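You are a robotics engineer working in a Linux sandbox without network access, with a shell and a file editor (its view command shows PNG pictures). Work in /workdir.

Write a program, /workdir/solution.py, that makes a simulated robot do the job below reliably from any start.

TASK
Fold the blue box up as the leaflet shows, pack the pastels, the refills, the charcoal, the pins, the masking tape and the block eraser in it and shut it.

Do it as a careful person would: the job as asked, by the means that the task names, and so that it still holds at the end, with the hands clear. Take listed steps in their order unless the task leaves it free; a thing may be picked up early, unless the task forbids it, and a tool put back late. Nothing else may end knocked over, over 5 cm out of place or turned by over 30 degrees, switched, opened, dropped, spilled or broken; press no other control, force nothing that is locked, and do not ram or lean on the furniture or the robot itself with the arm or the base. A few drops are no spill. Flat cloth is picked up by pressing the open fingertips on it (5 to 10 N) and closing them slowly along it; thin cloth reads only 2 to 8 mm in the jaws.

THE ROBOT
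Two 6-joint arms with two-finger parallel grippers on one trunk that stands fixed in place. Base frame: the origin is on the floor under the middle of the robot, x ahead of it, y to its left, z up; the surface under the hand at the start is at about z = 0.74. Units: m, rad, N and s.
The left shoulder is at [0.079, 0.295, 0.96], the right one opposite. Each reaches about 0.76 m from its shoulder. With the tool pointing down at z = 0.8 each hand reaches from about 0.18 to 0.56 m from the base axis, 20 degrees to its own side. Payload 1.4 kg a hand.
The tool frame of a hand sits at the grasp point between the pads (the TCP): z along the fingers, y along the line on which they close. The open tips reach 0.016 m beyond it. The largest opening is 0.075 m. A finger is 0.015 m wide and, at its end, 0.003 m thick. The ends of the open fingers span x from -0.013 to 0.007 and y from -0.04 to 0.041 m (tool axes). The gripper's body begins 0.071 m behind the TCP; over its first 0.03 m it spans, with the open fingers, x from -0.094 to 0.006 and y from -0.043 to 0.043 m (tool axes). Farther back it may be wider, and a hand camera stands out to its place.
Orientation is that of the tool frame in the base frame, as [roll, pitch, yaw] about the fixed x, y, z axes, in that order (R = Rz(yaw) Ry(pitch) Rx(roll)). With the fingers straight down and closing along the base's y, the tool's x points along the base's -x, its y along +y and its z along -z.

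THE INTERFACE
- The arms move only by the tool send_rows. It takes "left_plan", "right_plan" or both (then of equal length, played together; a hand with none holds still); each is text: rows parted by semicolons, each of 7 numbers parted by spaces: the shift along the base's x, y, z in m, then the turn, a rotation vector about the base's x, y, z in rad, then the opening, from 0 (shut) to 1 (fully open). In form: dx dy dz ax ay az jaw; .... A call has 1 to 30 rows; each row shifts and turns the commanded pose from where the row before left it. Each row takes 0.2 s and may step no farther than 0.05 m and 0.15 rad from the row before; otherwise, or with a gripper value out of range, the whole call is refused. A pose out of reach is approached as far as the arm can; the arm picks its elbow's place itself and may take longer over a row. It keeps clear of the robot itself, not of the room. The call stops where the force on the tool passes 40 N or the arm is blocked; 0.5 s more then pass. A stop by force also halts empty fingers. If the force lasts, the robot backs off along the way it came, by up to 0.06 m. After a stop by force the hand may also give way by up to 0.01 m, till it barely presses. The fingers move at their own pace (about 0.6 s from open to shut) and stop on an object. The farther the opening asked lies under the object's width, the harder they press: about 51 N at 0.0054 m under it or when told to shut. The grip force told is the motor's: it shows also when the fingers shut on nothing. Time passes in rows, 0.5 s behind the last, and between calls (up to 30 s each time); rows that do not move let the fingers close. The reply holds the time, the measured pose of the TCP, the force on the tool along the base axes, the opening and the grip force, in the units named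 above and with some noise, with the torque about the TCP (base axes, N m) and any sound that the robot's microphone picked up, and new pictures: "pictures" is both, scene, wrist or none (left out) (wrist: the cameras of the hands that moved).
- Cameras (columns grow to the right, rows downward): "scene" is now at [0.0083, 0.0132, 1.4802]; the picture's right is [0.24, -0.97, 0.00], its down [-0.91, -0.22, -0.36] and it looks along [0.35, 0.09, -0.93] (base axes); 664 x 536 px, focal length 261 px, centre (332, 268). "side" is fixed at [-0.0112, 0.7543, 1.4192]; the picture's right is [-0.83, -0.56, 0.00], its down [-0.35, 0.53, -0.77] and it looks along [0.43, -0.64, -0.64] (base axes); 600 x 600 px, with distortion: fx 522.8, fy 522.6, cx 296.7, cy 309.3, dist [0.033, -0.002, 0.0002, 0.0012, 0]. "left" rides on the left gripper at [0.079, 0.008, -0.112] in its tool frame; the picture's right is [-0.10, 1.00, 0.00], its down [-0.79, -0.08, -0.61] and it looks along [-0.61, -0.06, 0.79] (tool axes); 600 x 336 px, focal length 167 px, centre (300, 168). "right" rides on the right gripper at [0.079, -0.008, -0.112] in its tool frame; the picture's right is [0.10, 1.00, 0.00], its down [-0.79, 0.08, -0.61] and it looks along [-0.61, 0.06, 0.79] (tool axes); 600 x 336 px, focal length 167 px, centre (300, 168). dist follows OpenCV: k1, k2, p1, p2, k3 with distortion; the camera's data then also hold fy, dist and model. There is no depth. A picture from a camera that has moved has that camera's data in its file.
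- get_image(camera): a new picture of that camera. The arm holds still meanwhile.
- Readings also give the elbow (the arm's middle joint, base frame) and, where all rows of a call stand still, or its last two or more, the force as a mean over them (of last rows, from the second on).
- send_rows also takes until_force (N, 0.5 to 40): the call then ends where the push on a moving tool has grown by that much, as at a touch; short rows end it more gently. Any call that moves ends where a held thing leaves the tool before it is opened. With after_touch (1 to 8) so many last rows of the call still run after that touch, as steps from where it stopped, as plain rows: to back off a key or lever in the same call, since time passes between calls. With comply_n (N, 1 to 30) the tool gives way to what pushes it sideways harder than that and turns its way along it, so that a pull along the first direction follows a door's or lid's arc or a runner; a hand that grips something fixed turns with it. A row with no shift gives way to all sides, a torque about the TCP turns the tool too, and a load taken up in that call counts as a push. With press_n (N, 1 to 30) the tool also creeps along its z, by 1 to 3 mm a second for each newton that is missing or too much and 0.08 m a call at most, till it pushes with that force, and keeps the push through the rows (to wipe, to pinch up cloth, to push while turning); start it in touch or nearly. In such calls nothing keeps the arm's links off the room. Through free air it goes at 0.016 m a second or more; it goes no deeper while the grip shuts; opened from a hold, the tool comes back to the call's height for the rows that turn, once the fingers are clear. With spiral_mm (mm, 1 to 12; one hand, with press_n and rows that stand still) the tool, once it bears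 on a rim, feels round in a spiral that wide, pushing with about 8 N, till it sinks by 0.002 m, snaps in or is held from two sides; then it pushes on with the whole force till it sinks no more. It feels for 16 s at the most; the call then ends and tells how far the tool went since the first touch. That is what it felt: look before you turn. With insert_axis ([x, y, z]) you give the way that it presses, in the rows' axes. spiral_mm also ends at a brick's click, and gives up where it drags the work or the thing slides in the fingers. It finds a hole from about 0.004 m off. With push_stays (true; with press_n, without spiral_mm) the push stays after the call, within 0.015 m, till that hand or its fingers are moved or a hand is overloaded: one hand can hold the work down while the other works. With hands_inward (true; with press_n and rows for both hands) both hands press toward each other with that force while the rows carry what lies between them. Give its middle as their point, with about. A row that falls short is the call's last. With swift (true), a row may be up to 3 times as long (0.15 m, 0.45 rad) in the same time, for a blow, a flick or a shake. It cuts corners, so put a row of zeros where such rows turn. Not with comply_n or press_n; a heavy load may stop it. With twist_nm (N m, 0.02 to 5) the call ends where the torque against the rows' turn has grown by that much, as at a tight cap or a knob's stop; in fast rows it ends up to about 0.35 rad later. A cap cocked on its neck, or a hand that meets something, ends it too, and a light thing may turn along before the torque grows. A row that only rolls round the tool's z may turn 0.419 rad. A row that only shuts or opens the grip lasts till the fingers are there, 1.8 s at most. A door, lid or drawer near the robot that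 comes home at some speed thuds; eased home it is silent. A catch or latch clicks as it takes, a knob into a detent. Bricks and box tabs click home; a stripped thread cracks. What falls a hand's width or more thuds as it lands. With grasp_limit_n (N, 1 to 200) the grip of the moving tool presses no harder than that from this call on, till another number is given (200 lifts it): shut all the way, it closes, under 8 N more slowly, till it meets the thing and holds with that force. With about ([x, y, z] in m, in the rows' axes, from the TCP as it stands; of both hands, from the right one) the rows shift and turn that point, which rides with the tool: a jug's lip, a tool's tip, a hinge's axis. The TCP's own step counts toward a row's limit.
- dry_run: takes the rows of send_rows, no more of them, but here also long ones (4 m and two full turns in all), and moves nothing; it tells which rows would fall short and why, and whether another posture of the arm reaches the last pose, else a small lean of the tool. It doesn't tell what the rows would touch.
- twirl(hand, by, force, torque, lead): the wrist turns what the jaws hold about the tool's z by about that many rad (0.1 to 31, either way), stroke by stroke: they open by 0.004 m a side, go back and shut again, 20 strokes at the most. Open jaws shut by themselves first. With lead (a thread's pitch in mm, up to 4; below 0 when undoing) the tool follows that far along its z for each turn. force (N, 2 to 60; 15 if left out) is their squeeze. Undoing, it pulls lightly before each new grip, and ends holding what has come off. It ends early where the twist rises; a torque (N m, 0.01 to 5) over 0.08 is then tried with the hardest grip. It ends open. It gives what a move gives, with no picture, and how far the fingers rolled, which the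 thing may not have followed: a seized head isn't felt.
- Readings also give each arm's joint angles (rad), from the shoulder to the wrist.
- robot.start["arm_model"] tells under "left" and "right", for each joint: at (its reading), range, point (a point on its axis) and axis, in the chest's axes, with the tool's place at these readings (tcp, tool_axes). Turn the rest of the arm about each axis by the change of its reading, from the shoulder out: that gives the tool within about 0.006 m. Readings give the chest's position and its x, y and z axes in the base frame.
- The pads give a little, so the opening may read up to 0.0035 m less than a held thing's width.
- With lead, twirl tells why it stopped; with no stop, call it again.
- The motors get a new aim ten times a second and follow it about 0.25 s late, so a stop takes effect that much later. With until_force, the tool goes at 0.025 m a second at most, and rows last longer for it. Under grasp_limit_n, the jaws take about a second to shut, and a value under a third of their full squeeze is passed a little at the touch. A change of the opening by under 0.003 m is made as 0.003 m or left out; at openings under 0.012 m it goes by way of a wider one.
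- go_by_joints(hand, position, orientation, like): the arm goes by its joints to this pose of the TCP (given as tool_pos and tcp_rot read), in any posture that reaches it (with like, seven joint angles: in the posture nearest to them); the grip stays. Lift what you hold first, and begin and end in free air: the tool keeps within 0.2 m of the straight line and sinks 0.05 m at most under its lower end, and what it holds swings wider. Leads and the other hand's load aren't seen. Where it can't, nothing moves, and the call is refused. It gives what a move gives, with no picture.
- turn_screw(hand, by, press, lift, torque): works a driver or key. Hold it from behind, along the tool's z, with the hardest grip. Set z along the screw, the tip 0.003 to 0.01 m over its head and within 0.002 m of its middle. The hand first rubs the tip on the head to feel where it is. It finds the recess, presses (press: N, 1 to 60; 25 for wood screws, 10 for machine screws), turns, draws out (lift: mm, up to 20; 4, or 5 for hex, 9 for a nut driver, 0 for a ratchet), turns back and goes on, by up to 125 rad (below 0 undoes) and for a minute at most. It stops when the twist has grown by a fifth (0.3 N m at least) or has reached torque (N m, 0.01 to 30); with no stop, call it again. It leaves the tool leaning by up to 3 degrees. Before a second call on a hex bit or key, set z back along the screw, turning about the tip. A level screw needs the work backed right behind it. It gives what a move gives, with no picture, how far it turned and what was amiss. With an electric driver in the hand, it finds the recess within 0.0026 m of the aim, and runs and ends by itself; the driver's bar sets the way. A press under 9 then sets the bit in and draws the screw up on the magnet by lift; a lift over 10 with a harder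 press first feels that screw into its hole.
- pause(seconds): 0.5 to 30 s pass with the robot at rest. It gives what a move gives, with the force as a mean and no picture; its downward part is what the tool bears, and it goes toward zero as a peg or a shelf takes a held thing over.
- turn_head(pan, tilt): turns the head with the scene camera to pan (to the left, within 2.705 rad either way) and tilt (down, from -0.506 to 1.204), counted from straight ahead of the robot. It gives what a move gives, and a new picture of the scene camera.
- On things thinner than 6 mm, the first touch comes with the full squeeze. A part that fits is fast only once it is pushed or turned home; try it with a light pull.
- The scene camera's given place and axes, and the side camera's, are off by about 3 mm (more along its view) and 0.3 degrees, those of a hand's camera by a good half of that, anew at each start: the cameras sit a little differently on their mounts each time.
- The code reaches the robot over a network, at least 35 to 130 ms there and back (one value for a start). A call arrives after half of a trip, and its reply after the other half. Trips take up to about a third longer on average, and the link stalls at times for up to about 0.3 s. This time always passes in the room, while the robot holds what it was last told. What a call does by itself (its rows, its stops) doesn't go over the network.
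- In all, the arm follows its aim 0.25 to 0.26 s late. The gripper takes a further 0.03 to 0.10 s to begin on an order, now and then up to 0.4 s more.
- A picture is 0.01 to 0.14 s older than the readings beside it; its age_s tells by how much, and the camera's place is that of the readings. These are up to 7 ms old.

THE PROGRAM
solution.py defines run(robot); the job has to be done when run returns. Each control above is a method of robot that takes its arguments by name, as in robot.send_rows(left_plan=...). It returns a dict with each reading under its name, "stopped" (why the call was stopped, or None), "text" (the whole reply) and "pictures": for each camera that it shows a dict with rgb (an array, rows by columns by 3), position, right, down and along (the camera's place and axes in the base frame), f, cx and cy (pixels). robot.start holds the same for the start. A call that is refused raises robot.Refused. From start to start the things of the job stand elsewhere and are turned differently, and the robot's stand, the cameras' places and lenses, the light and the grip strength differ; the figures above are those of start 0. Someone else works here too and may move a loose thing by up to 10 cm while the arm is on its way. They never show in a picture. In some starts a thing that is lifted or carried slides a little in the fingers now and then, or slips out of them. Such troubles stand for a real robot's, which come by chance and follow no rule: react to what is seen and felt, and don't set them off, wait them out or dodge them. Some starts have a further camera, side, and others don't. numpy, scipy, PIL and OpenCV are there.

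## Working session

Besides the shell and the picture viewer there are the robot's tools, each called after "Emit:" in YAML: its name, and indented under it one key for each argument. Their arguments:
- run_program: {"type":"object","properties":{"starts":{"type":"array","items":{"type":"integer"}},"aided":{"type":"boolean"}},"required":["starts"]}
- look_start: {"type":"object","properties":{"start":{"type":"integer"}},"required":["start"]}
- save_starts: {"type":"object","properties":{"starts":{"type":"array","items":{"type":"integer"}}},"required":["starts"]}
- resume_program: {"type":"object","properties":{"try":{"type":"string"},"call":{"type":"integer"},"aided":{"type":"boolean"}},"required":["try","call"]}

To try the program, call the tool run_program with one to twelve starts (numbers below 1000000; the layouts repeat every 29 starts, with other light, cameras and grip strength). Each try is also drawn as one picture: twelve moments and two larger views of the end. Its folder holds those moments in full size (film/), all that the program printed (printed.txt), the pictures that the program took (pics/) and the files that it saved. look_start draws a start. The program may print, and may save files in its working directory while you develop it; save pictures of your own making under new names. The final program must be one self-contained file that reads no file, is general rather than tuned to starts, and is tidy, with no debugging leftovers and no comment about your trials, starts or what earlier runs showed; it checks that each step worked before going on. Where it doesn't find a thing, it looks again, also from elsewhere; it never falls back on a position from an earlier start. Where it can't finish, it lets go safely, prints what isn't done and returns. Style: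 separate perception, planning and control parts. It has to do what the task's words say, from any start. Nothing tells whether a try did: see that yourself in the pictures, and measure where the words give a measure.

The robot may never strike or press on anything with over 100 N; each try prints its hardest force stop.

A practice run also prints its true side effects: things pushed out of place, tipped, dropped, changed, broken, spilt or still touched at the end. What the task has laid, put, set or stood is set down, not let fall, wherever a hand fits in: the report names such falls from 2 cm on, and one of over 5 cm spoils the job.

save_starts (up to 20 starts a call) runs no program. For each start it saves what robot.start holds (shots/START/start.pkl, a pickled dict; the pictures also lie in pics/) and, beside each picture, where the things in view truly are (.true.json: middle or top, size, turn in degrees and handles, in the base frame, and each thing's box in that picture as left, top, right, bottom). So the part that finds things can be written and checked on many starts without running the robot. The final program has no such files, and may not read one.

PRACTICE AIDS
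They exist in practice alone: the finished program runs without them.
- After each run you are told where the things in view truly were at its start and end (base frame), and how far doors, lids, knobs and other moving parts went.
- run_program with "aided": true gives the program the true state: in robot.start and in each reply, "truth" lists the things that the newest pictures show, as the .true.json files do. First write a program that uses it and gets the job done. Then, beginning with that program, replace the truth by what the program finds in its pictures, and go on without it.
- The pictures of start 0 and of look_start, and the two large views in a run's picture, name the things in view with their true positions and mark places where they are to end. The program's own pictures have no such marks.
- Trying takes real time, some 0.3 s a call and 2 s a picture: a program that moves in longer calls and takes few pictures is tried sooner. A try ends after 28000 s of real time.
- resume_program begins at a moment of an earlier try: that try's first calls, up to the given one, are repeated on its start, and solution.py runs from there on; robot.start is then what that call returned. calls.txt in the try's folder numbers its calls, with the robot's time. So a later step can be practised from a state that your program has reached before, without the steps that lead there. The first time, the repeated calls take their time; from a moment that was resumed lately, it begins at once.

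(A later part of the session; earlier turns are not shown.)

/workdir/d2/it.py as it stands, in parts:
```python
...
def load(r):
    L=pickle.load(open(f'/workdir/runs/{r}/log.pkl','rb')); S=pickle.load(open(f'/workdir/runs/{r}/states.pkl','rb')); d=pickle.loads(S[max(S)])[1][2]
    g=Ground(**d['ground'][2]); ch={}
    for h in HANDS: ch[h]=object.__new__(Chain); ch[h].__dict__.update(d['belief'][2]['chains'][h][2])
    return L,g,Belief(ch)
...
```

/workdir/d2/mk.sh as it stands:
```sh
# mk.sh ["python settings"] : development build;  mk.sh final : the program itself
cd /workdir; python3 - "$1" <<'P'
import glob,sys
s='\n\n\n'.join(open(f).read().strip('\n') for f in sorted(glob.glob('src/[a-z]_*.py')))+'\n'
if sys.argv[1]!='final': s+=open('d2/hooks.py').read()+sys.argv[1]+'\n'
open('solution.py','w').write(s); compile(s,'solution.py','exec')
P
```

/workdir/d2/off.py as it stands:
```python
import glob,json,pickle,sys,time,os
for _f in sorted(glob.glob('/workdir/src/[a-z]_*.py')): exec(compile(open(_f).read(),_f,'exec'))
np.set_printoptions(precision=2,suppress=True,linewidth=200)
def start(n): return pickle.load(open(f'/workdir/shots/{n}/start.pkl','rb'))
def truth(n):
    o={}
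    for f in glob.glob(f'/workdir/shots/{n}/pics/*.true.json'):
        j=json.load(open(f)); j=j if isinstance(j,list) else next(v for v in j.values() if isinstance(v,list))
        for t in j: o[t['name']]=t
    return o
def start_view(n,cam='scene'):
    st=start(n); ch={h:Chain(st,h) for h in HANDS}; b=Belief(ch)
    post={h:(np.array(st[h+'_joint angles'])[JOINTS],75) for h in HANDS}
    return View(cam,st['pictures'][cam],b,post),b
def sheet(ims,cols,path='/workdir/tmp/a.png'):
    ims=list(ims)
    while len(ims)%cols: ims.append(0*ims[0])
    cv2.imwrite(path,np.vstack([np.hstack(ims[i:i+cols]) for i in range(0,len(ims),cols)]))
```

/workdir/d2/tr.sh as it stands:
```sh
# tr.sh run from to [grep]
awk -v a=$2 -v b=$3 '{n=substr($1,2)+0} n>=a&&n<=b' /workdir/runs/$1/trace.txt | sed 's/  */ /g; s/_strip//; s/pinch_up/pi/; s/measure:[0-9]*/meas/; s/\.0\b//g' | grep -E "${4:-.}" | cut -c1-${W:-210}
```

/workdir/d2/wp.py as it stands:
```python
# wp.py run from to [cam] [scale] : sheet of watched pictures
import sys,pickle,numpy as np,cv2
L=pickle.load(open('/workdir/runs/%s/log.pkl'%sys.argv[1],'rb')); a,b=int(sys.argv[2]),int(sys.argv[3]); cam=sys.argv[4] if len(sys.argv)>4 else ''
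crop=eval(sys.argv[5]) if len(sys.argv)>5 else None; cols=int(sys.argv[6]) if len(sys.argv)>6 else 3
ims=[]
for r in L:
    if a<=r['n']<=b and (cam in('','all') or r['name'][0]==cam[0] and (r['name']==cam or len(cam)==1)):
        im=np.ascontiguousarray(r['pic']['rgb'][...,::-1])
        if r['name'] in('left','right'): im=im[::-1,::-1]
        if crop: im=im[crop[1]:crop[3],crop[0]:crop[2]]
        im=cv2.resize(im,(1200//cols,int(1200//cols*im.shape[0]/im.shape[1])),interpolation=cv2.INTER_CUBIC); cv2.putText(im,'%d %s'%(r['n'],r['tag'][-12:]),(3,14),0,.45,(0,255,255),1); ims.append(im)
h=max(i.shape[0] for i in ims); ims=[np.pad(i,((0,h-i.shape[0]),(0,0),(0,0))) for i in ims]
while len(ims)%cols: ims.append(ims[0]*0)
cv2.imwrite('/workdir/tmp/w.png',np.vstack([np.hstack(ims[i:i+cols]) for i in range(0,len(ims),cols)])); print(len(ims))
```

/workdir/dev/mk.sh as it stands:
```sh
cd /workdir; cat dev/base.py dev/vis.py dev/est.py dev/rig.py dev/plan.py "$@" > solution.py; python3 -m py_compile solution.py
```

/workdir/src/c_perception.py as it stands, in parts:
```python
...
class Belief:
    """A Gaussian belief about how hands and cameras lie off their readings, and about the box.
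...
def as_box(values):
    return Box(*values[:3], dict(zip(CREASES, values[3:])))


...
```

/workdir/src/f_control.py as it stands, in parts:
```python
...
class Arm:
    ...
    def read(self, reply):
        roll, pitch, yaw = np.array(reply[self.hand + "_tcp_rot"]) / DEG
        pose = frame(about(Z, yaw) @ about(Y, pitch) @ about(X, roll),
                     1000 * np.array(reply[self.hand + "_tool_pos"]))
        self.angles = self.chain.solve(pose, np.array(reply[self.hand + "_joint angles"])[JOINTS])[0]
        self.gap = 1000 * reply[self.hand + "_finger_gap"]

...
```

```bash
cd /workdir; W=220 bash d2/tr.sh 090_start77 658 770 | head -48; python3 d2/wp.py 090_start77 700 750 scene "(230,150,480,340)" 5
```

```text
#658 STEP 19 x
#658 LidClose room 20 hand=left cost=0 tilt=0 
#661 see hold_front_wall:2605 r 159/166 box 387,-66,0 (err -3.3,-2.7,0.2) !top=86/80 !nfe=83/90 !ffe=85/90 
#666 see close_lid:2637 l 96/96 box 387,-69,1 (err -2.6,-5.5,0.8) !top=86/81 !nfe=83/90 
#669 close_lid:2638 |l -6,163,37.2 -6,156,53.9 g18.2 F0,1,4 |r -6,-62,25.6 -6,-71,25.6 g8.8 F3,1,9 |box 390,-64,741 y0 t0 fro=90 top=81 inn=100 bac=40 fla=60 nfe=90 ffe=90
#672 close_lid:2638 |l -5,163,34.9 -5,156,51.7 g18.2 F-3,-1,4 |box 390,-64,741 y0 t0 nw=89
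#675 close_lid:2638 |l -4,165,34.1 -4,157,50.7 g18.2 F0,-1,0 |box 390,-64,741 y0 t0 
#678 close_lid:2640 |l -6,161,33.9 -6,149,59.8 g28.3 F4,1,-3 |r -6,-64,25.5 -6,-73,25.5 g8.8 F-1,1,8 |box 390,-64,741 y0 t0 bac=41
#681 close_lid:2640 |l -5,153,34.6 -5,137,72.3 g41.1 F-1,1,-2 |r -6,-64,25.5 -6,-73,25.5 g8.8 F0,3,10 |box 390,-64,741 y0 t0 bac=52
#684 close_lid:2640 |l -6,144,35 -7,123,83 g52.3 F5,2,-4 |r -6,-64,25.5 -6,-73,25.5 g8.8 F-0,2,10 |box 389,-64,741 y0 t0 pas 343,-43,751 y1 t0 bac=62
#687 close_lid:2640 |l -6,131,36.1 -6,107,90.2 g59 F5,2,-4 |r -6,-63,25.6 -6,-72,25.6 g8.8 F-3,-1,8 |box 389,-64,741 y0 t0 bac=72 lid=2 nbe=90
#690 close_lid:2640 |l -6,116,35.5 -6,90,95.3 g65 F5,1,-5 |r -6,-63,25.7 -6,-72,25.7 g8.8 F-2,-2,10 |box 389,-64,741 y0 t0 bac=81 lid=3
#693 close_lid:2640 |l -6,100,37.6 -6,74,97.4 g65 F-2,3,2 |r -6,-62,25.4 -6,-71,25.3 g8.8 F-4,-2,8 |box 389,-64,741 y0 t0 mas 409,-31,752 y-89 t0 bac=90 lid=5
#696 close_lid:2640 |l -5,92,33.7 -5,65,96.2 g68.1 F1,3,3 |r -6,-62,25.4 -6,-71,25.3 g8.8 F-4,-3,9 |box 389,-65,742 y0 t0 pas 343,-43,752 y2 t0 ref 432,-82,751 y3 t0 cha 348,-95,751 y0 t0 pin 453,-41,752 y-80 t0 lid=13
#699 close_lid:2640 |l -4,85,34 -4,56,95.5 g68.1 F-0,3,-2 |r -7,-61,25.6 -7,-70,25.5 g8.8 F1,-1,11 |box 389,-65,741 y0 t0 pas 343,-43,751 y2 t0 pin 453,-41,751 y-80 t0 lid=23
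#702 close_lid:2640 |l -4,85,33.9 -4,50,92.4 g68.1 F-1,1,-1 |r -7,-61,25.6 -7,-70,25.5 g8.8 F2,0,11 |box 389,-65,741 y0 t0 lid=31
#705 close_lid:2641 |l -4,85,33.5 -4,50,91.8 g68.1 F5,1,-1 |r -6,-60,26.5 -6,-69,26.4 g8.8 F-6,-4,2 |box 389,-65,742 y0 t0 pas 343,-43,752 y2 t0 pin 453,-41,752 y-80 t0 
#708 close_lid:2641 |l -4,85,33.1 -4,50,91.2 g68.1 F4,1,-1 |r -7,-40,36.5 -7,-69,30.9 g29.9 F4,-1,-4 |box 390,-64,741 y0 t0 pas 343,-42,751 y1 t0 ref 432,-82,751 y2 t0 cha 348,-94,751 y0 t0 pin 453,-40,751 y-80 t0 mas 40
#711 close_lid:2641 |l -4,86,30.3 -3,47,89.7 g71.2 F0,2,-2 |r -7,-43,46.8 -7,-70,33.9 g29.9 F6,-1,-4 |box 390,-65,741 y0 t0 pas 343,-43,751 y1 t0 ref 432,-83,751 y2 t0 cha 348,-95,751 y0 t0 pin 453,-41,751 y-80 t0 mas 40
#714 close_lid:2641 |l -4,86,30.7 -4,44,88.6 g71.2 F-0,2,-2 |r -7,-49,56.5 -7,-72,37 g29.9 F-1,-2,4 |box 390,-66,741 y0 t0 pas 343,-44,751 y2 t0 ref 432,-84,751 y3 t0 cha 348,-96,751 y0 t0 pin 453,-42,751 y-80 t0 mas 409
#717 close_lid:2641 |l -4,86,31.2 -4,43,88 g71.2 F0,2,-2 |r -6,-56,64.3 -6,-72,39.9 g29.6 F-5,1,2 |box 390,-67,741 y0 t0 pas 343,-45,751 y2 t0 blo 432,-113,751 y5 t0 lid=39
#720 close_lid:2642 |l -5,86,32.1 -4,39,85.8 g71 F2,5,0 |r -6,-56,62.9 -6,-73,38.4 g29.6 F-2,-2,-1 |box 390,-68,741 y1 t0 pas 343,-46,751 y2 t0 ref 433,-85,751 y3 t0 cha 349,-98,751 y0 t0 pin 453,-43,751 y-80 t0 mas 409,
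#723 close_lid:2642 |l -4,84,32.7 -4,35,83.9 g71 F-1,11,7 |r -5,-59,60.8 -5,-76,36.3 g29.9 F-4,-2,2 |box 391,-71,741 y1 t0 pas 344,-50,751 y2 t0 ref 434,-89,751 y3 t0 cha 349,-102,751 y0 t0 pin 455,-47,751 y-80 t0 mas 41
#726 close_lid:2642 |l -6,82,36.2 -5,29,83.2 g71 F2,14,12 |r -4,-63,56.3 -4,-81,32.3 g29.9 F2,-8,2 |box 391,-77,741 y1 t0 pas 343,-56,751 y2 t0 ref 434,-94,751 y3 t0 cha 350,-108,751 y1 t0 pin 454,-52,751 y-79 t0 mas 409
#729 close_lid:2642 |l -7,83,40.1 -6,26,81.8 g71 F-2,20,20 |r -4,-64,56.1 -3,-83,32.3 g29.9 F-5,-8,3 |box 391,-79,741 y1 t0 pas 343,-58,751 y3 t0 ref 434,-97,751 y3 t0 cha 350,-110,751 y1 t0 pin 454,-54,751 y-79 t0 mas 4
#732 close_lid:2643 |r -5,-69,54.9 -4,-87,31.2 g29.9 F2,-5,1 |box 390,-82,741 y2 t0 pas 342,-62,751 y3 t0 ref 433,-100,751 y3 t0 cha 349,-114,751 y1 t0 pin 454,-57,751 y-79 t0 mas 408,-48,752 y-88 t0 blo 433,-129,751 y6 
#735 close_lid:2643 |r -8,-96,58.6 -8,-113,34.7 g29.6 F-4,2,2 |box 390,-90,741 y1 t0 pas 342,-69,751 y3 t0 ref 433,-108,751 y3 t0 cha 349,-121,751 y1 t0 pin 454,-66,751 y-79 t0 mas 408,-56,752 y-88 t0 blo 433,-137,751 y6
#738 close_lid:2643 |r -6,-120,84 g0 F-5,3,1 |box 390,-91,741 y1 t0 pas 342,-70,751 y3 t0 cha 349,-122,751 y1 t0 nbe=111 fbe=111
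#741 close_lid:2643 |r -6,-120,85.8 g0 F-0,-0,2 |box 390,-91,741 y1 t0 ref 433,-109,751 y3 t0 
#742 see close_lid:2645 r 143/225 box 387,-91,1 (err -2.6,-0.1,0.3) !top=86/80 !bac=86/91 !lid=67/42 !nbe=88/110 !fbe=88/111 
#745 close_lid:2647 |l -5,67,40.7 -4,16,82.3 g66 F-5,8,11 |r -5,-82,95.4 g0 F6,-3,-3 |box 390,-114,741 y1 t0 pas 343,-92,751 y2 t0 ref 433,-132,751 y3 t0 cha 349,-144,751 y1 t0 pin 454,-89,751 y-80 t0 mas 409,-79,752 y-8
#748 close_lid:2649 |l -5,67,40.7 -4,16,82.5 g66.3 F-4,6,10 |box 390,-114,741 y1 t0 pin 454,-90,751 y-80 t0 
#751 close_lid:2649 |l -5,67,40.4 -5,16,82 g66.3 F-4,5,11 |box 390,-114,741 y1 t0 nbe=108 fbe=108
#754 close_lid:2650 |l -5,68,39.5 -5,16,81 g66.6 F-2,5,14 |r -5,-77,84.2 g0 F0,-1,3 |box 390,-114,741 y1 t0 mas 409,-80,752 y-89 t0 
#757 close_lid:2650 |l -5,67,39.6 -5,16,81.2 g66.3 F2,4,15 |r -8,-70,77.8 g0 F2,-2,0 |box 390,-114,741 y1 t0 cha 349,-145,751 y1 t0 
#760 close_lid:2650 |l -5,67,39.8 -5,15,81.3 g66.3 F-2,7,14 |r -6,-61,77.9 g0 F5,-2,-3 |box 390,-114,741 y1 t0 pas 343,-93,751 y2 t0 blo 433,-162,751 y5 t0 
#763 close_lid:2650 |l -5,66,40 -5,14,81.8 g66.3 F4,6,13 |r -5,-51,83.7 g0 F4,-3,-2 |box 390,-115,741 y1 t0 ref 433,-133,751 y3 t0 pin 454,-91,751 y-80 t0 mas 409,-81,752 y-89 t0 
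#766 close_lid:2650 |l -4,60,41.1 -5,7,81.1 g66.3 F-3,6,13 |r -5,-52,77.3 g0 F-0,0,1 |box 390,-123,741 y0 t0 pas 343,-100,751 y2 t0 ref 433,-141,751 y2 t0 cha 348,-153,751 y0 t0 pin 454,-99,751 y-80 t0 mas 409,-88,752 y-
#769 close_lid:2650 |l -5,57,44.3 -5,4,80 g63.7 F-3,9,17 |r -6,-55,68.4 g0 F-3,3,3 |box 390,-126,741 y0 t0 pas 343,-104,751 y2 t0 ref 434,-145,751 y2 t0 cha 349,-156,751 y0 t0 pin 455,-102,751 y-80 t0 mas 410,-92,752 y-8
20
```

View /workdir/tmp/w.png

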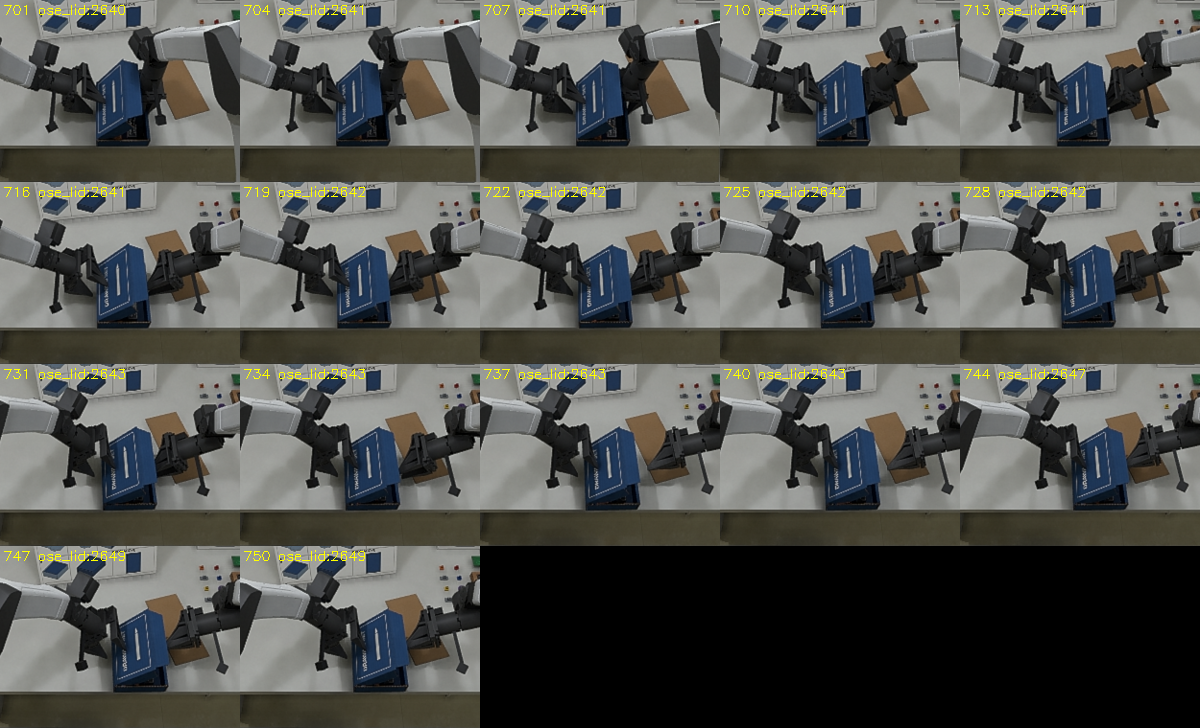

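```bash
cd /workdir; awk '{n=substr($1,2)+0} n>=658&&n<=795' runs/090_start77/trace.txt | python3 -c "
import sys,re
for l in sys.stdin:
    a=re.findall(r'\b[a-z]{2,3}=-?\d+\b',l)
    if a and 'see' not in l: print(l.split()[0],' '.join(a))
" | head -30; W=200 bash d2/tr.sh 089_start77 380 658 '=>.*(wing|side|near|far)'; python3 - <<'P'
import pickle,numpy as np,cv2
L=pickle.load(open('/workdir/runs/090_start77/log.pkl','rb'))
ims=[]
for r in L:
    if r['n'] in (702,717,729,741) and r['name']=='right':
        im=np.ascontiguousarray(r['pic']['rgb'][::-1,::-1,::-1]); im=np.clip(im*1.6,0,255).astype(np.uint8); cv2.putText(im,'%d'%(r['n']),(3,14),0,.5,(0,255,255),1); ims.append(im)
    if r['n'] in (669,702,717,729,741) and r['name']=='right': print(r['n'],{k[9:]:t['now'] for k,t in r['truth'].items() if 'now' in t})
cv2.imwrite('/workdir/tmp/w.png',np.vstack([np.hstack(ims[i:i+2]) for i in (0,2)]))
P
```

```text
#669 fro=90 top=81 inn=100 bac=40 fla=60 nfe=90 ffe=90
#672 nw=89
#678 bac=41
#681 bac=52
#684 bac=62
#687 bac=72 lid=2 nbe=90
#690 bac=81 lid=3
#693 bac=90 lid=5
#696 lid=13
#699 lid=23
#702 lid=31
#708 lid=32
#711 lid=35
#714 lid=38
#717 lid=39
#720 lid=42 nbe=91
#723 nbe=94
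#726 nbe=102
#729 bac=92 nbe=112
#732 nbe=114
#735 nbe=112
#738 nbe=111 fbe=111
#745 nbe=110 fbe=110
#751 nbe=108 fbe=108
#781 bac=74 lid=26 fbe=90
#795 bac=90 lid=24 fla=83 fw=82
#381 => @360 pi ('near wing',) box 403,-32,-1 (err -4.9,-0.7,-0.8) nw=21/21
#403 => @381 sweep_over ('near wing', 152, 5) box 404,-32,-1 (err -3.3,-0.8,0.1) nw=90/89
#415 => @403 pi ('far wing',) box 394,-31,-2 (err -6.2,-1.1,-0.2) fw=18/19
#435 => @415 sweep_over ('far wing', 152, 5) box 398,-31,-2 (err -2.3,-1.4,0.1) fw=87/86
669 {'wall top': 80.9, 'inner wall': 99.6, 'front wall': 89.8, 'lid': 0.3, 'left front ear': 89.6, 'right front ear': 89.6, 'back wall': 40.3, 'lid flap': 60.0}
702 {'wall top': 80.7, 'inner wall': 99.7, 'front wall': 89.6, 'back wall': 90.6, 'lid': 31.0, 'left front ear': 89.6, 'right front ear': 89.6, 'left back ear': 90.1}
717 {'wall top': 80.1, 'front wall': 89.5, 'inner wall': 98.9, 'back wall': 90.6, 'lid': 38.9, 'left front ear': 89.6, 'left back ear': 90.1, 'right front ear': 89.6}
729 {'wall top': 80.1, 'front wall': 90.5, 'inner wall': 98.9, 'back wall': 91.5, 'lid': 41.7, 'left front ear': 90.0, 'right front ear': 90.0, 'left back ear': 112.2}
741 {'back wall': 91.3, 'lid': 41.6, 'wall top': 80.1, 'front wall': 89.5, 'inner wall': 98.9, 'left back ear': 110.5, 'lid flap': 60.0, 'right back ear': 110.6}
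```

View /workdir/tmp/w.png

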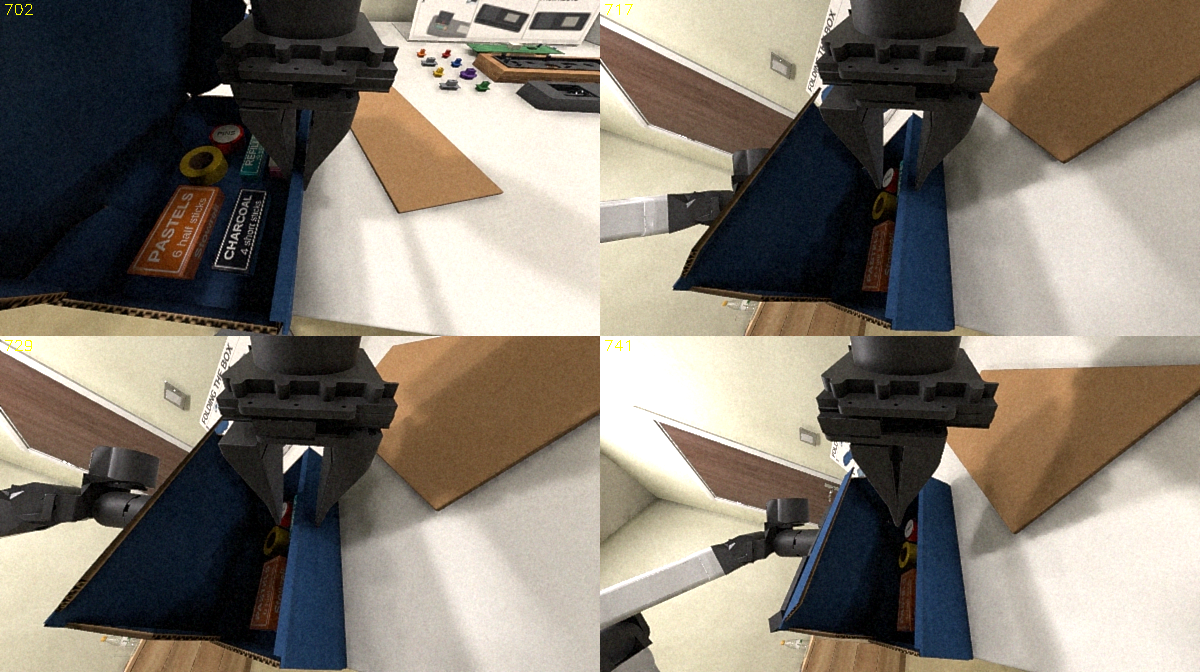

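```bash
cd /workdir; export OMP_NUM_THREADS=1; python3 - <<'P'
exec(open('/workdir/d2/off.py').read())
for r in ('089_start77','089_start70','089_start74','089_start75','089_start76','089_start78'):
    L=pickle.load(open(f'runs/{r}/log.pkl','rb')); print(r)
    for nm,key in (('right lid wing','far wing'),('left lid wing','near wing'),('right side','far'),('left side','near')):
        o=[];last=None
        for x in L:
            t=x['truth'].get('blue box '+nm)
            if t and x['n']>350 and t['now']>60 and (last is None or abs(t['now']-last)>0.6):
                last=t['now']; o.append('%d %s:%.1f(%.0f)'%(x['n'],x['tag'][:5],last,as_box(x.get('post_mean',x['mean'])[Belief.BOX]).angles[key]))
        print('   ',key,' '.join(o))
P
```

```text
089_start77
    far wing 428 sweep:79.1(79) 435 measu:85.6(87) 447 measu:79.9(84) 685 measu:75.9(81)
    near wing 396 sweep:91.2(92) 403 measu:89.3(90)
    far 351 measu:88.7(88)
    near 351 measu:88.7(88)
089_start70
    far wing 415 sweep:71.8(72) 437 sweep:91.7(91) 457 sweep:95.4(96) 464 measu:70.1(71) 478 sweep:100.4(101) 486 measu:99.3(100)
    near wing 378 sweep:89.7(91) 385 measu:88.8(89)
    far 366 prepa:89.0(90)
    near 352 pinch:89.0(87)
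089_start74
    far wing 370 sweep:90.9(92) 377 measu:81.2(84) 391 sweep:98.0(100) 399 measu:93.9(95)
    near wing 355 measu:87.4(88)
    far 355 measu:88.9(91)
    near 358 prepa:89.0(90)
089_start75
    far wing 357 measu:84.5(89)
    near wing 357 measu:88.7(91)
    far 360 prepa:88.8(90)
    near 360 prepa:89.1(91)
089_start76
    far wing 432 sweep:75.8(75) 439 measu:70.0(71) 451 sweep:98.2(100) 459 measu:95.8(96)
    near wing 401 sweep:78.0(78) 408 measu:89.7(90)
    far 361 measu:88.8(87)
    near 361 measu:88.8(84)
089_start78
    far wing 362 sweep:90.3(92) 369 measu:86.3(88) 380 measu:83.0(85)
    near wing 369 measu:85.2(86) 595 measu:87.7(89)
    far 352 prepa:88.8(90)
    near 352 prepa:88.9(90)
```

```bash
cd /workdir; W=170 bash d2/tr.sh 089_start76 408 462 '=>|Sweep|Pinch|sweep_over'; echo; W=170 bash d2/tr.sh 089_start77 435 450 '=>|Sweep|Pinch'; W=170 bash d2/tr.sh 089_start70 385 490 '=>|Sweep|Pinch'; sed -n 1,175p src/e_planning.py
```

```text
#408 => @387 sweep_over ('near wing', 152, 5) box 436,14,6 (err -0.6,3.2,-0.1) nw=90/90
#408 Pinch far wing room 20 hand=left cost=0 offset=0 sense=1 roll=44 
#420 => @408 pi ('far wing',) box 430,12,5 (err -3,0.9,-0.7) fw=18/19
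#420 Sweep far wing room 20 hand=left cost=1 offset=-15 sense=-1 tilt=0 peak=152 hold 0,50 
#428 see sweep_over:2489 l 113/113 box 431,11,5 (err -1.6,-0,-0.6) 
#432 see sweep_over:2496 l 94/94 box 427,11,6 (err -5.6,1,-0.4) fw=75/76 s1.00
#439 => @420 sweep_over ('far wing', 152, 5) box 434,14,6 (err 0.8,3.9,0.2) fw=71/70
#439 Sweep far wing room 20 hand=left cost=1 offset=-15 sense=1 tilt=0 peak=166 hold 0,50 
#447 see sweep_over:2489 l 195/207 box 433,14,6 (err 0.2,3.5,-0.1) 
#451 see sweep_over:2496 l 111/112 box 430,11,6 (err -2.7,0.6,-0.1) fw=100/98 s0.88
#459 => @439 sweep_over ('far wing', 166, 5) box 432,13,6 (err -1.5,2.8,-1) fw=96/96
#459 Pinch flap room 20 hand=left cost=0 offset=0 sense=1 roll=44 

#435 => @415 sweep_over ('far wing', 152, 5) box 398,-31,-2 (err -2.3,-1.4,0.1) fw=87/86
#435 Pinch flap room 20 hand=left cost=0 offset=0 sense=1 roll=44 
#447 => @435 pi ('flap',) box 389,-39,-2 (err -4.6,3.8,-0.4) fla=21/20
#447 Sweep flap room 20 hand=left cost=0 offset=0 sense=1 tilt=0 peak=136 hold 0,100 
#388 => @363 sweep_over ('near wing', 152, 5) box 376,-32,-9 (err -5.1,2.9,-0.2) nw=89/89
#388 Pinch far wing room 20 hand=left cost=0 offset=0 sense=1 roll=44 
#401 => @388 pi ('far wing',) box 363,-29,-9 (err -5.3,3.2,0.6) fw=17/18
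#401 Sweep far wing room 20 hand=left cost=0 offset=0 sense=-1 tilt=0 peak=152 hold -40,100 
#422 => @401 sweep_over ('far wing', 152, 5) box 363,-27,-9 (err -5.6,4.4,0.3) fw=54/54
#422 Sweep far wing room 20 hand=left cost=0 offset=0 sense=-1 tilt=0 peak=152 hold -40,100 
#444 => @422 sweep_over ('far wing', 152, 5) box 368,-25,-6 (err -5,2.5,0.2) fw=56/55
#444 Sweep far wing room 20 hand=left cost=0 offset=0 sense=-1 tilt=0 peak=152 hold -40,100 
#464 => @444 sweep_over ('far wing', 152, 5) box 372,-23,-4 (err -3.3,3.1,0.7) fw=71/70
#464 Sweep far wing room 20 hand=left cost=0 offset=0 sense=-1 tilt=0 peak=166 hold -40,100 
#486 => @464 sweep_over ('far wing', 166, 5) box 371,-25,-4 (err -3.5,1.2,-0.4) fw=100/99
#486 Pinch flap room 18 hand=left cost=0 offset=0 sense=1 roll=44 
# ======================================================================================
# Planning
# ======================================================================================

class Waypoint(NamedTuple):
    """A pose of the tool, its opening, and the load that its point `at` puts on the work."""
    pose: np.ndarray
    gap: float
    force: np.ndarray = ZERO
    at: np.ndarray = TIP
    moment: np.ndarray = ZERO

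    def shifted(self, u=0, v=0, z=0):
        return Waypoint(frame(origin=(u, v, z)) @ self.pose, self.gap, at=self.at)

    def opened(self, gap):
        return self._replace(gap=gap)

    def on(self, box):
        """From the box frame to the base frame."""
        turn = box.pose[:3, :3]
        return self._replace(pose=box.pose @ self.pose, force=turn @ self.force,
                             moment=turn @ self.moment)

    @property
    def wrench(self):
        return np.r_[self.force, np.cross(self.pose[:3, :3] @ self.at, self.force) + self.moment]


def hand_at(point, yaw=0, tilt=0, roll=0, gap=0, force=ZERO, at=TIP, moment=ZERO):
    """The tool with its point `at` on a point; the fingers lean by tilt toward the yaw."""
    turn, at = about(Z, yaw) @ about(Y, -tilt) @ about(X, roll) @ DOWN, np.array(at, float)
    return Waypoint(frame(turn, point - turn @ at), gap, np.array(force, float), at, moment)


PARKED = {hand: Waypoint(frame(DOWN, (250, 450 * SIDE[hand], 1000)), OPEN) for hand in HANDS}
HOVER = 72          # height from which the fingertips come down, over the walls


# ---- the ways to do each fold, in the box frame --------------------------------------

@dataclass
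class Way:
    """One way to do a step.  Its cost is in mm of clearance that it is worth giving up."""
    hand: str
    cost: float

    def keys(self):
        """Waypoints that stand for the whole motion."""
        raise NotImplementedError

    def partner_keys(self):
        """What the other hand does meanwhile, key by key."""
        return []

    def footing(self):
        """Points that need the table under them."""
        return np.empty((0, 3))

    def brinks(self):
        """Points that may be over the table or beyond it, but not right at its edge."""
        return np.empty((0, 3))


@dataclass
class Straddle(Way):
    """The fingers stand on either side of a panel; sense tells which one is outside."""
    name: str
    angle: float
    offset: float
    sense: int

    def __post_init__(self):
        self.panel = PANELS[self.name]
        self.origin = np.r_[self.panel.hinge, 0] + self.offset * self.panel.axis
        self.yaw = self.panel.outward - 90 * self.sense
        self.span = self.panel.depth * cos(self.angle)


@dataclass
class Pinch(Straddle):
    """Lifts a flat panel: one finger presses inside its crease, the other takes up its edge."""
    roll: float
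    INSET, PRESS, DRAW, LEVEL = 7, 23, 6, -3.2

    def pose(self, inset, height, gap, roll, opening, press=0, share=0):
        back = 3 * (roll > 0)
        point = self.origin - (inset + back * cos(roll)) * self.panel.across + height * Z
        inner = np.array([0, -self.sense * (gap / 2 + back), TIP[2]])
        waypoint = hand_at(point, self.yaw, 0, self.sense * roll, opening, -press * Z, inner)
        return waypoint._replace(at=inner + self.sense * gap * share * Y)

    def above(self):
        return self.pose(10, HOVER, OPEN, 0, OPEN)

    def lowered(self, height, press=0):
        gap = self.INSET + self.span + 9
        return self.pose(self.INSET, height, gap, self.LEVEL, gap, press, 0.45)

    def drawing(self, waypoint):
        """With a pull that bears the outer finger harder on the edge."""
        return waypoint._replace(force=waypoint.force - self.DRAW * self.panel.across)

    def shut(self):
        return self.drawing(self.pose(self.INSET - 1, CARD, self.INSET + self.span - 1, self.LEVEL, 0,
                                      self.PRESS, 0.45))

    def inset(self, tool, gap):
        return (self.origin - apply(tool, [0, -self.sense * gap / 2, TIP[2]])) @ self.panel.across

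    def rolling(self, inset, gap):
        return [self.drawing(self.pose(inset, CARD, gap, roll, 0, self.PRESS - 3))
                for roll in np.linspace(0, self.roll, 10)]

    def leaving(self, inset, gap, held):
        """The fingers open wide only once the lower one is off the card."""
        return [self.pose(inset, 6, gap + 10, self.roll, held + 7)] * 3 + [
            self.pose(inset, 8, gap + 20, self.roll, OPEN), self.pose(15, 14, OPEN, 0, OPEN), self.above()]

    def keys(self):
        return [self.above(), self.lowered(CARD), self.leaving(self.INSET, self.span + 7, 0)[3]]

    def footing(self):
        return np.array([self.origin - 4 * self.panel.across])

    def brinks(self):
        return np.array([self.origin + (self.span + 3) * self.panel.across])


@dataclass
class Sweep(Straddle):
    """Bends a lifted panel over, to a peak from which it springs back to upright."""
    tilt: float
    peak: float
    GAP = 45

    def pose(self, out, height, force=ZERO):
        at = [TIP_CORNER[0] * (self.tilt > 0), self.sense * self.GAP / 2, TIP[2]]
        return hand_at(self.origin + out * self.panel.across + height * Z, self.yaw, self.tilt, 0,
                       self.GAP, force, at)

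    def at_angle(self, angle, effort=1):
        depth, across = self.panel.depth, self.panel.across
        moment = effort * crease_moment(self.name, angle, self.angle)
        if angle <= 90:
            lap = np.interp(angle, [40, 70], [min(11, depth * sin(self.angle) + 0.5), 11])
            push = max(5 * effort, moment / depth / max(sin(angle), 0.6))
            return self.pose(depth * cos(angle) + CARD / 2 * sin(angle),
                             CARD / 2 + depth * sin(angle) - lap, -push * across)
        radius = depth - 11
        if self.name in SIDES:      # far over, the ears' feet bear on the flat walls
            moment += effort * np.interp(angle, [130, 145], [0, 150])
        return self.pose(radius * cos(angle) + CARD / 2 * sin(angle),
                         CARD / 2 * (1 - cos(angle)) + radius * sin(angle),
                         moment / radius * (cos(angle) * Z - sin(angle) * across))

    def beside(self, off, up):
        return self.at_angle(self.angle).shifted(*(off * self.panel.across + up * Z))

    def above(self):
        return self.pose(self.span + 14, HOVER)

    def bending(self):
        """The waypoints up to about upright, and those beyond."""
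        angles = np.r_[np.arange(self.angle + 6, 50, 6), np.linspace(max(52, self.angle), self.peak, 10)]
        return [[self.at_angle(angle) for angle in part] for part in (angles[angles < 100], angles[angles >= 100])]

    def leaving(self):
        return [self.at_angle(angle, max(0, (angle - 90) / (self.peak - 89)))
                for angle in np.arange(self.peak, 89, -22)] + [self.pose(20, HOVER)]

    def keys(self):
        return [self.above(), self.beside(14, 0), self.at_angle(90), self.at_angle(self.peak)]
```

```bash
cd /workdir; cat src/f_control.py
```

```text
# ======================================================================================
# Control
# ======================================================================================

class Trouble(Exception):
    """An attempt that has to be broken off."""


class Slipped(Trouble):
    """What the fingers held has left them."""


class Arm:
    """Turns wanted joint angles and loads into rows, allowing for friction, sag and softness."""
    PLAY = np.array([1, 4, 1, 9, 8.5, 9]) / 1000                # rad that friction holds back
    STIFFNESS = np.array([200, 350, 250, 19, 10.5, 9]) * 1000   # N mm per rad

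    def __init__(self, hand, chain, reply):
        self.hand, self.chain, self.sag = hand, chain, np.zeros(6)
        self.read(reply)
        self.opening = min(self.gap, OPEN)
        self.anchor()

    def read(self, reply):
        roll, pitch, yaw = np.array(reply[self.hand + "_tcp_rot"]) / DEG
        pose = frame(about(Z, yaw) @ about(Y, pitch) @ about(X, roll),
                     1000 * np.array(reply[self.hand + "_tool_pos"]))
        self.angles = self.chain.solve(pose, np.array(reply[self.hand + "_joint angles"])[JOINTS])[0]
        self.gap = 1000 * reply[self.hand + "_finger_gap"]

    def anchor(self):
        """The commanded pose has become the measured one."""
        self.wanted = self.expected = self.aimed = self.commanded = self.angles
        self.goal, self.wrench = None, np.zeros(6)

    def learn_sag(self, trust):
        """For an arm at rest in free air.  Part of each miss is chance."""
        self.sag = self.sag + trust * (self.expected - self.angles)
        self.expected = self.angles

    def row(self, angles, opening, wrench):
        lead = angles - self.expected
        self.aimed = np.where(abs(lead) > 3e-4,
                              angles + self.sag + self.PLAY * np.clip(lead / 0.0015, -1, 1), self.aimed)
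        self.expected = np.clip(self.expected, self.aimed - self.sag - self.PLAY,
                                self.aimed - self.sag + self.PLAY)
        command = np.clip(self.aimed + self.chain.jacobian(angles)[1].T @ wrench / self.STIFFNESS,
                          self.chain.low + 0.002, self.chain.high - 0.002)
        step = difference(*self.chain.forward(np.array([command, self.commanded]))[0])
        self.wanted, self.commanded, self.opening, self.wrench = angles, command, opening, wrench
        return np.r_[step[:3] / 1000, step[3:], np.clip(opening / OPEN, 0, 1)]


class Rig:
    """Moves the hands to where they should truly be.  All waypoints are in the base frame."""

    def __init__(self, robot):
        self.robot = robot
        self.belief = Belief({hand: Chain(robot.start, hand) for hand in HANDS})
        self.arms = {hand: Arm(hand, self.belief.chains[hand], robot.start) for hand in HANDS}
        self.clicks = 0

    def call(self, control, **arguments):
        try:
            reply = getattr(self.robot, control)(**arguments)
        except self.robot.Refused as refusal:
            raise Trouble(f"{control} was refused: {refusal}") from None
        if "left_tool_pos" in reply:
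            for arm in self.arms.values():
                arm.read(reply)
        self.clicks += str(reply.get("heard", "")).count("click")
        return reply

    def postures(self):
        return {hand: (arm.angles, arm.gap) for hand, arm in self.arms.items()}

    def tool(self, hand):
        return self.belief.tool_pose(hand, self.arms[hand].angles)

    def aim(self, hand):
        arm = self.arms[hand]
        return self.belief.tool_pose(hand, arm.wanted) if arm.goal is None else arm.goal

    def here(self, hand):
        return Waypoint(self.aim(hand), self.arms[hand].opening)

    def readings_for(self, hand, pose, near=None):
        if near is None:
            near = self.belief.true_chain(hand).solve(pose)[0]
        angles, miss = self.belief.readings_for(hand, pose, near)
        if miss > 6:
            raise Trouble(f"out of the {hand} hand's reach")
        return angles

    def move(self, paths, step=35, turn=0.11, dwell=0, sudden=False, **options):
        """Straight from waypoint to waypoint.  Sudden: the fingers get their opening at once."""
        tracks = {hand: [] for hand in paths}
        last = {hand: (self.aim(hand), self.arms[hand].opening, self.arms[hand].wrench) for hand in paths}
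        for stage in zip(*paths.values()):
            count = 1
            for hand, end in zip(paths, stage):
                way = difference(end.pose, last[hand][0])
                count = max(count, int(np.ceil(max(length(way[:3]) / step, length(way[3:]) / turn,
                                                   length(end.force - last[hand][2][:3]) / 8) - 1e-6)))
            for hand, end in zip(paths, stage):
                pose, gap, wrench = last[hand]
                gap = end.gap if sudden else gap
                for share in np.arange(1, count + 1) / count:
                    near = tracks[hand][-1][0] if tracks[hand] else self.arms[hand].wanted
                    tracks[hand].append((self.readings_for(hand, blend(pose, end.pose, share), near),
                                         gap + share * (end.gap - gap), wrench + share * (end.wrench - wrench)))
                last[hand] = (end.pose, end.gap, end.wrench)
        self._play(tracks, dwell, **options)
        for hand in paths:
            self.arms[hand].goal = last[hand][0]

    def swing(self, routes, goals, **options):
        """From node to node of each route by the joints, through free air."""
        tracks = {}
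        for hand, nodes in routes.items():
            legs = zip([self.arms[hand].wanted] + nodes, nodes)
            tracks[hand] = [(angles, goals[hand].gap, np.zeros(6)) for a, b in legs
                            for angles in np.linspace(a, b, int(abs(b - a).max() / 0.09) + 2)[1:]]
        count = max(map(len, tracks.values()))
        self._play({hand: track + track[-1:] * (count - len(track)) for hand, track in tracks.items()},
                   2, **options)
        for hand in routes:
            self.arms[hand].goal = goals[hand].pose
            self.arms[hand].learn_sag(0.6)

    def settle(self, hand):
        """Nudge a hand in free air if it is not where it should be."""
        for _ in range(2):
            self.arms[hand].learn_sag(0.5)
            if length(apply(self.tool(hand), TIP) - apply(self.aim(hand), TIP)) <= 2:
                break
            self.move({hand: [self.here(hand)]}, dwell=1)

    def _play(self, tracks, dwell, carrying=False, **options):
        stages = list(zip(*tracks.values()))
        stages += stages[-1:] * dwell
        while stages:
            rows, owners = [], []
            for index, stage in enumerate(stages):
                steps = np.array([self.arms[hand].row(*point) for hand, point in zip(tracks, stage)])
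                parts = int(max(length(steps[:, :3]).max() / 0.0495, length(steps[:, 3:6]).max() / 0.149)) + 1
                steps[:, :6] /= parts
                rows += [steps] * parts
                owners += [index] * parts
            done = self._send(list(tracks), rows, carrying, options)
            stages = stages[owners[done] + 1:] if done < len(rows) else []

    def _send(self, hands, rows, carrying, options):
        """The number of rows that ran.  Card that springs out of the fingers is no trouble."""
        for first in range(0, len(rows), 30):
            plans = {hand + "_plan": "; ".join(" ".join(f"{value:.5f}" for value in row[k])
                                               for row in rows[first:first + 30])
                     for k, hand in enumerate(hands)}
            reply = self.call("send_rows", **plans, **options)
            stopped = reply["stopped"] or next((key for key in reply if "out of reach" in key), None)
            if stopped:
                for hand in hands:
                    self.arms[hand].anchor()
                if "left the tool" not in stopped:
                    raise Trouble(stopped)
                if carrying:
                    raise Slipped(stopped)
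                row = re.search(r"row (\d+)", stopped)
                return first + int(row.group(1)) - 1 if row else first
        return len(rows)
```

```bash
cd /workdir; bash d2/mk.sh "RESUME=('089_start70',401); WATCH=('sweep_over',); CAMS=('scene',); FINE=1; UNTIL=9; STEPS[9]=('x',lambda c:attempt(c,{'far wing':(0,110,10)},sweep_over,'far wing',152,5))" && python3 -c "import solution" && echo ok
```

```text
ok
```

Emit:
resume_program:
  try: "089_start70"
  call: 401
  aided: true

```text
start 70: the program ran to its end; ended at 961 s after 60 calls; force stops 0; side effects: none; picture: runs/091_start70/film.png
truly, at the start (base frame, m): blue box middle [0.494, -0.007, 0.741], turned 9.0 degrees; pastels middle [0.398, 0.354, 0.753], turned -83.0 degrees; blue box inside top [0.493, -0.005, 0.743], turned 9.0 degrees; refills middle [0.422, -0.255, 0.753], turned -165.0 degrees; charcoal middle [0.483, 0.359, 0.753], turned -93.0 degrees; pins middle [0.439, -0.338, 0.753], turned -175.0 degrees; masking tape middle [0.568, 0.364, 0.754], turned -84.0 degrees; block eraser middle [0.456, -0.421, 0.753], turned -166.0 degrees; blue box left back ear middle [0.36, 0.07, 0.741], turned to 0.0 degrees (shut 90.0, open 0.0); blue box left lid wing middle [0.354, 0.166, 0.741], turned to 0.0 degrees (shut 90.0, open 0.0); blue box left front ear middle [0.391, -0.125, 0.741], turned to -0.0 degrees (shut 90.0, open 0.0); blue box left side middle [0.375, -0.026, 0.741], turned to 0.0 degrees (shut 90.0, open 0.0); blue box back wall middle [0.478, 0.089, 0.741], turned to -0.0 degrees (shut 90.0, open 0.0); blue box lid middle [0.463, 0.181, 0.741], turned to 0.0 degrees (shut 90.0, open 0.0); blue box lid flap middle [0.449, 0.268, 0.741],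 turned to 0.0 degrees (shut 90.0, open 0.0); blue box front wall middle [0.509, -0.104, 0.741], turned to -0.0 degrees (shut 90.0, open 0.0)
truly, at the end (base frame, m): blue box middle [0.369, -0.031, 0.742], turned -9.0 degrees; pastels middle [0.397, 0.363, 0.753], turned -85.0 degrees; blue box inside top [0.369, -0.029, 0.743], turned -9.0 degrees; refills middle [0.395, -0.279, 0.753], turned -155.0 degrees; charcoal middle [0.482, 0.365, 0.753], turned -95.0 degrees; pins middle [0.426, -0.358, 0.753], turned -166.0 degrees; masking tape middle [0.567, 0.367, 0.754], turned -86.0 degrees; block eraser middle [0.456, -0.438, 0.753], turned -156.0 degrees; cork pad middle [0.425, -0.359, 0.742], turned -159.0 degrees; felt pad middle [0.482, 0.365, 0.742], turned -89.0 degrees; blue box lid flap middle [0.411, 0.244, 0.742], turned to 0.4 degrees (shut 90.0, open 0.0); blue box left lid wing middle [0.307, 0.174, 0.759], turned to 88.6 degrees (shut 90.0, open 0.0); blue box wall top middle [0.358, -0.101, 0.789], turned to 80.1 degrees (shut 90.0, open 0.0); blue box lid middle [0.398, 0.157, 0.742], turned to 0.1 degrees (shut 90.0, open 0.0); blue box left front ear middle [0.291, -0.091, 0.766], turned to 89.6 degrees (shut 90.0, open 0.0); blue box front wall middle [0.358, -0.105, 0.765], turned to 89.5 degrees (shut 90.0, open 0.0)
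truly, parts that move: blue box left back ear turns from 90 (shut) to 0 (open) degrees: 0 at the start, -30.7 to 156.7 on the way, 90.3 at the end; blue box left lid wing turns from 90 (shut) to 0 (open) degrees: 0 at the start, 0 to 152.6 on the way, 88.6 at the end; blue box left front ear turns from 90 (shut) to 0 (open) degrees: -0 at the start, -30.2 to 146.1 on the way, 89.6 at the end; blue box left side turns from 90 (shut) to 0 (open) degrees: 0 at the start, 0 to 149.1 on the way, 89 at the end; blue box back wall turns from 90 (shut) to 0 (open) degrees: -0 at the start, -1.4 to 1.5 on the way, -0 at the end; blue box lid turns from 90 (shut) to 0 (open) degrees: 0 at the start, -0.2 to 4.4 on the way, 0.1 at the end; blue box lid flap turns from 90 (shut) to 0 (open) degrees: 0 at the start, 0 to 0.4 on the way, 0.4 at the end; blue box front wall turns from 90 (shut) to 0 (open) degrees: -0 at the start, -0.3 to 90.3 on the way, 89.5 at the end
| 9@401 sw:59 | END@460 t=961 cpu=2
```

```bash
cd /workdir; W=220 bash d2/tr.sh 091_start70 401 500 | sed 's/sweep_over//; s/ [a-z][a-z][a-z] [0-9]*,[-0-9]*,[0-9]* y[-0-9]* t[0-9]*//g' | head -50
```

```text
#401 STEP 9 x
#401 Sweep far wing room 20 hand=left cost=0 offset=0 sense=-1 tilt=0 peak=152 hold -40,100 
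#404 see prepare:2480 r 152/152 box 363,-30,-9 (err -5.4,1.8,0.6) 
#407 touch prepare:2480 r 0.6 -> 0.2 mount [ 1.6 -0.7 0.1] F 9
#410 see :2512 l 87/87 box 364,-31,-9 (err -4.1,0.6,0.7) 
#412 :2513 |l 100,204,4.4 144,204,4.8 g44.7 F-1,1,2 |r -54,102,-0.3 -41,109,-0.4 g15 F1,1,17 |box 368,-32,741 y-10 t0 nea=89 nbe=90 nw=89 fbe=90 fw=18
#414 :2514 |l 100,204,3.6 144,204,4.7 g44.5 F8,-2,3 |r -54,102,-0.3 -41,109,-0.4 g15 F0,-1,17 |box 368,-32,741 y-10 t0 fw=11
#416 :2514 |l 86,203,2 131,203,2.4 g44.5 F9,-1,3 |r -51,101,0.4 -38,108,0.3 g15 F-4,-4,14 |box 368,-32,741 y-10 t0 fw=14
#418 :2517 |l 82,203,2.9 127,202,2.7 g45 F5,-0,-2 |r -51,101,0.4 -38,108,0.3 g15 F-4,-3,14 |box 368,-32,741 y-10 t0 
#420 :2517 |l 81,203,7.4 126,202,7.3 g45 F10,-2,-2 |r -51,101,0.4 -38,108,0.3 g15 F-5,-3,15 |box 368,-32,741 y-10 t0 fw=21
#422 :2517 |l 79,203,10.6 124,203,10.6 g45 F10,-2,-3 |r -50,101,0.5 -37,108,0.4 g15 F-6,-4,15 |box 368,-32,741 y-10 t0 fw=26
#424 :2517 |l 77,203,14.3 122,203,14.4 g45.2 F12,-2,-1 |r -49,100,0.6 -36,108,0.5 g15 F-4,3,16 |box 368,-32,741 y-9 t0 fw=34
#426 :2517 |l 76,203,16.1 121,202,16.3 g45.2 F11,-1,-1 |r -49,100,0.6 -36,108,0.5 g15 F-6,0,16 |box 368,-32,741 y-9 t0 fw=36
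#428 :2517 |l 73,203,19.1 118,203,19.5 g45.2 F11,-3,-2 |r -50,101,0.3 -37,108,0.2 g15 F-5,-2,16 |box 368,-32,741 y-9 t0 fw=42
#430 :2517 |l 71,203,22.3 116,203,23 g45.2 F11,-2,-3 |r -51,101,0.4 -38,108,0.3 g15 F-6,-4,15 |box 368,-32,741 y-9 t0 fw=47
#432 :2517 |l 66,203,25.6 111,203,26.6 g45.2 F10,-1,-2 |r -51,101,0.3 -38,108,0.2 g15 F1,5,17 |box 368,-31,741 y-9 t0 fw=56
#434 :2517 |l 60,204,27.5 105,204,28.8 g45.2 F10,-1,-0 |r -51,101,0.2 -38,108,0.1 g15 F0,5,18 |box 368,-32,741 y-9 t0 fw=66
#436 :2517 |l 56,203,28.1 102,203,29.8 g45.2 F10,-1,2 |r -51,101,0.2 -38,108,0.1 g15 F-0,6,16 |box 368,-32,741 y-9 t0 fw=71
#437 see :2519 l 50/50 box 360,-30,-9 (err -8,1.9,-0.4) fw=71/71 s1.00
#439 :2521 |l 47,203,26.7 92,203,27.8 g45 F8,-1,1 |r -47,100,0.2 -34,107,0.1 g15 F-1,6,17 |box 368,-32,741 y-9 t0 fw=92
#441 :2521 |l 46,204,25 91,204,26.3 g45 F9,-2,1 |r -47,101,-0.2 -34,108,-0.3 g15 F-4,-3,17 |box 368,-32,741 y-9 t0 fw=95
#443 :2521 |l 44,204,22.4 89,204,24.4 g45 F8,-2,2 |r -48,101,-0.1 -35,108,-0.2 g15 F2,4,19 |box 368,-32,741 y-9 t0 fw=99
#445 :2521 |l 43,204,18.5 88,204,21.2 g45 F8,-1,3 |r -48,101,-0.2 -35,108,-0.3 g15 F-4,-3,17 |box 368,-32,741 y-9 t0 fw=101
#447 :2521 |l 43,204,14.8 88,204,17.9 g45 F5,-0,5 |r -48,101,-0.2 -35,108,-0.3 g15 F-3,-2,16 |box 368,-32,741 y-9 t0 
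#449 :2522 |l 43,204,14.8 88,204,17.9 g45 F5,-1,4 |r -48,101,-0.2 -35,108,-0.3 g15 F-3,-2,17 |box 368,-32,741 y-9 t0 
#451 :2522 |l 45,205,20.6 90,205,22.9 g45 F-1,0,1 |r -48,101,-0.3 -35,108,-0.4 g15 F-3,-4,18 |box 369,-31,741 y-9 t0 lid=3 fw=96
#453 :2522 |l 47,205,26.2 92,205,27.3 g45 F-4,0,-0 |r -49,101,-0.3 -36,108,-0.4 g15 F2,4,19 |box 369,-31,741 y-9 t0 lid=4 fw=92
#455 :2522 |l 72,204,70.9 117,204,72 g44.7 F-6,1,2 |r -50,102,-0.4 -37,109,-0.4 g15 F3,4,19 |box 369,-31,741 y-9 t0 lid=0 fw=59
#460 see meas l 132/142 box 366,-29,-8 (err -2.8,2,0.6) fw=59/59 s1.00
#460 => @401  ('far wing', 152, 5) box 366,-29,-8 (err -2.8,2,0.6) fw=59/59
```

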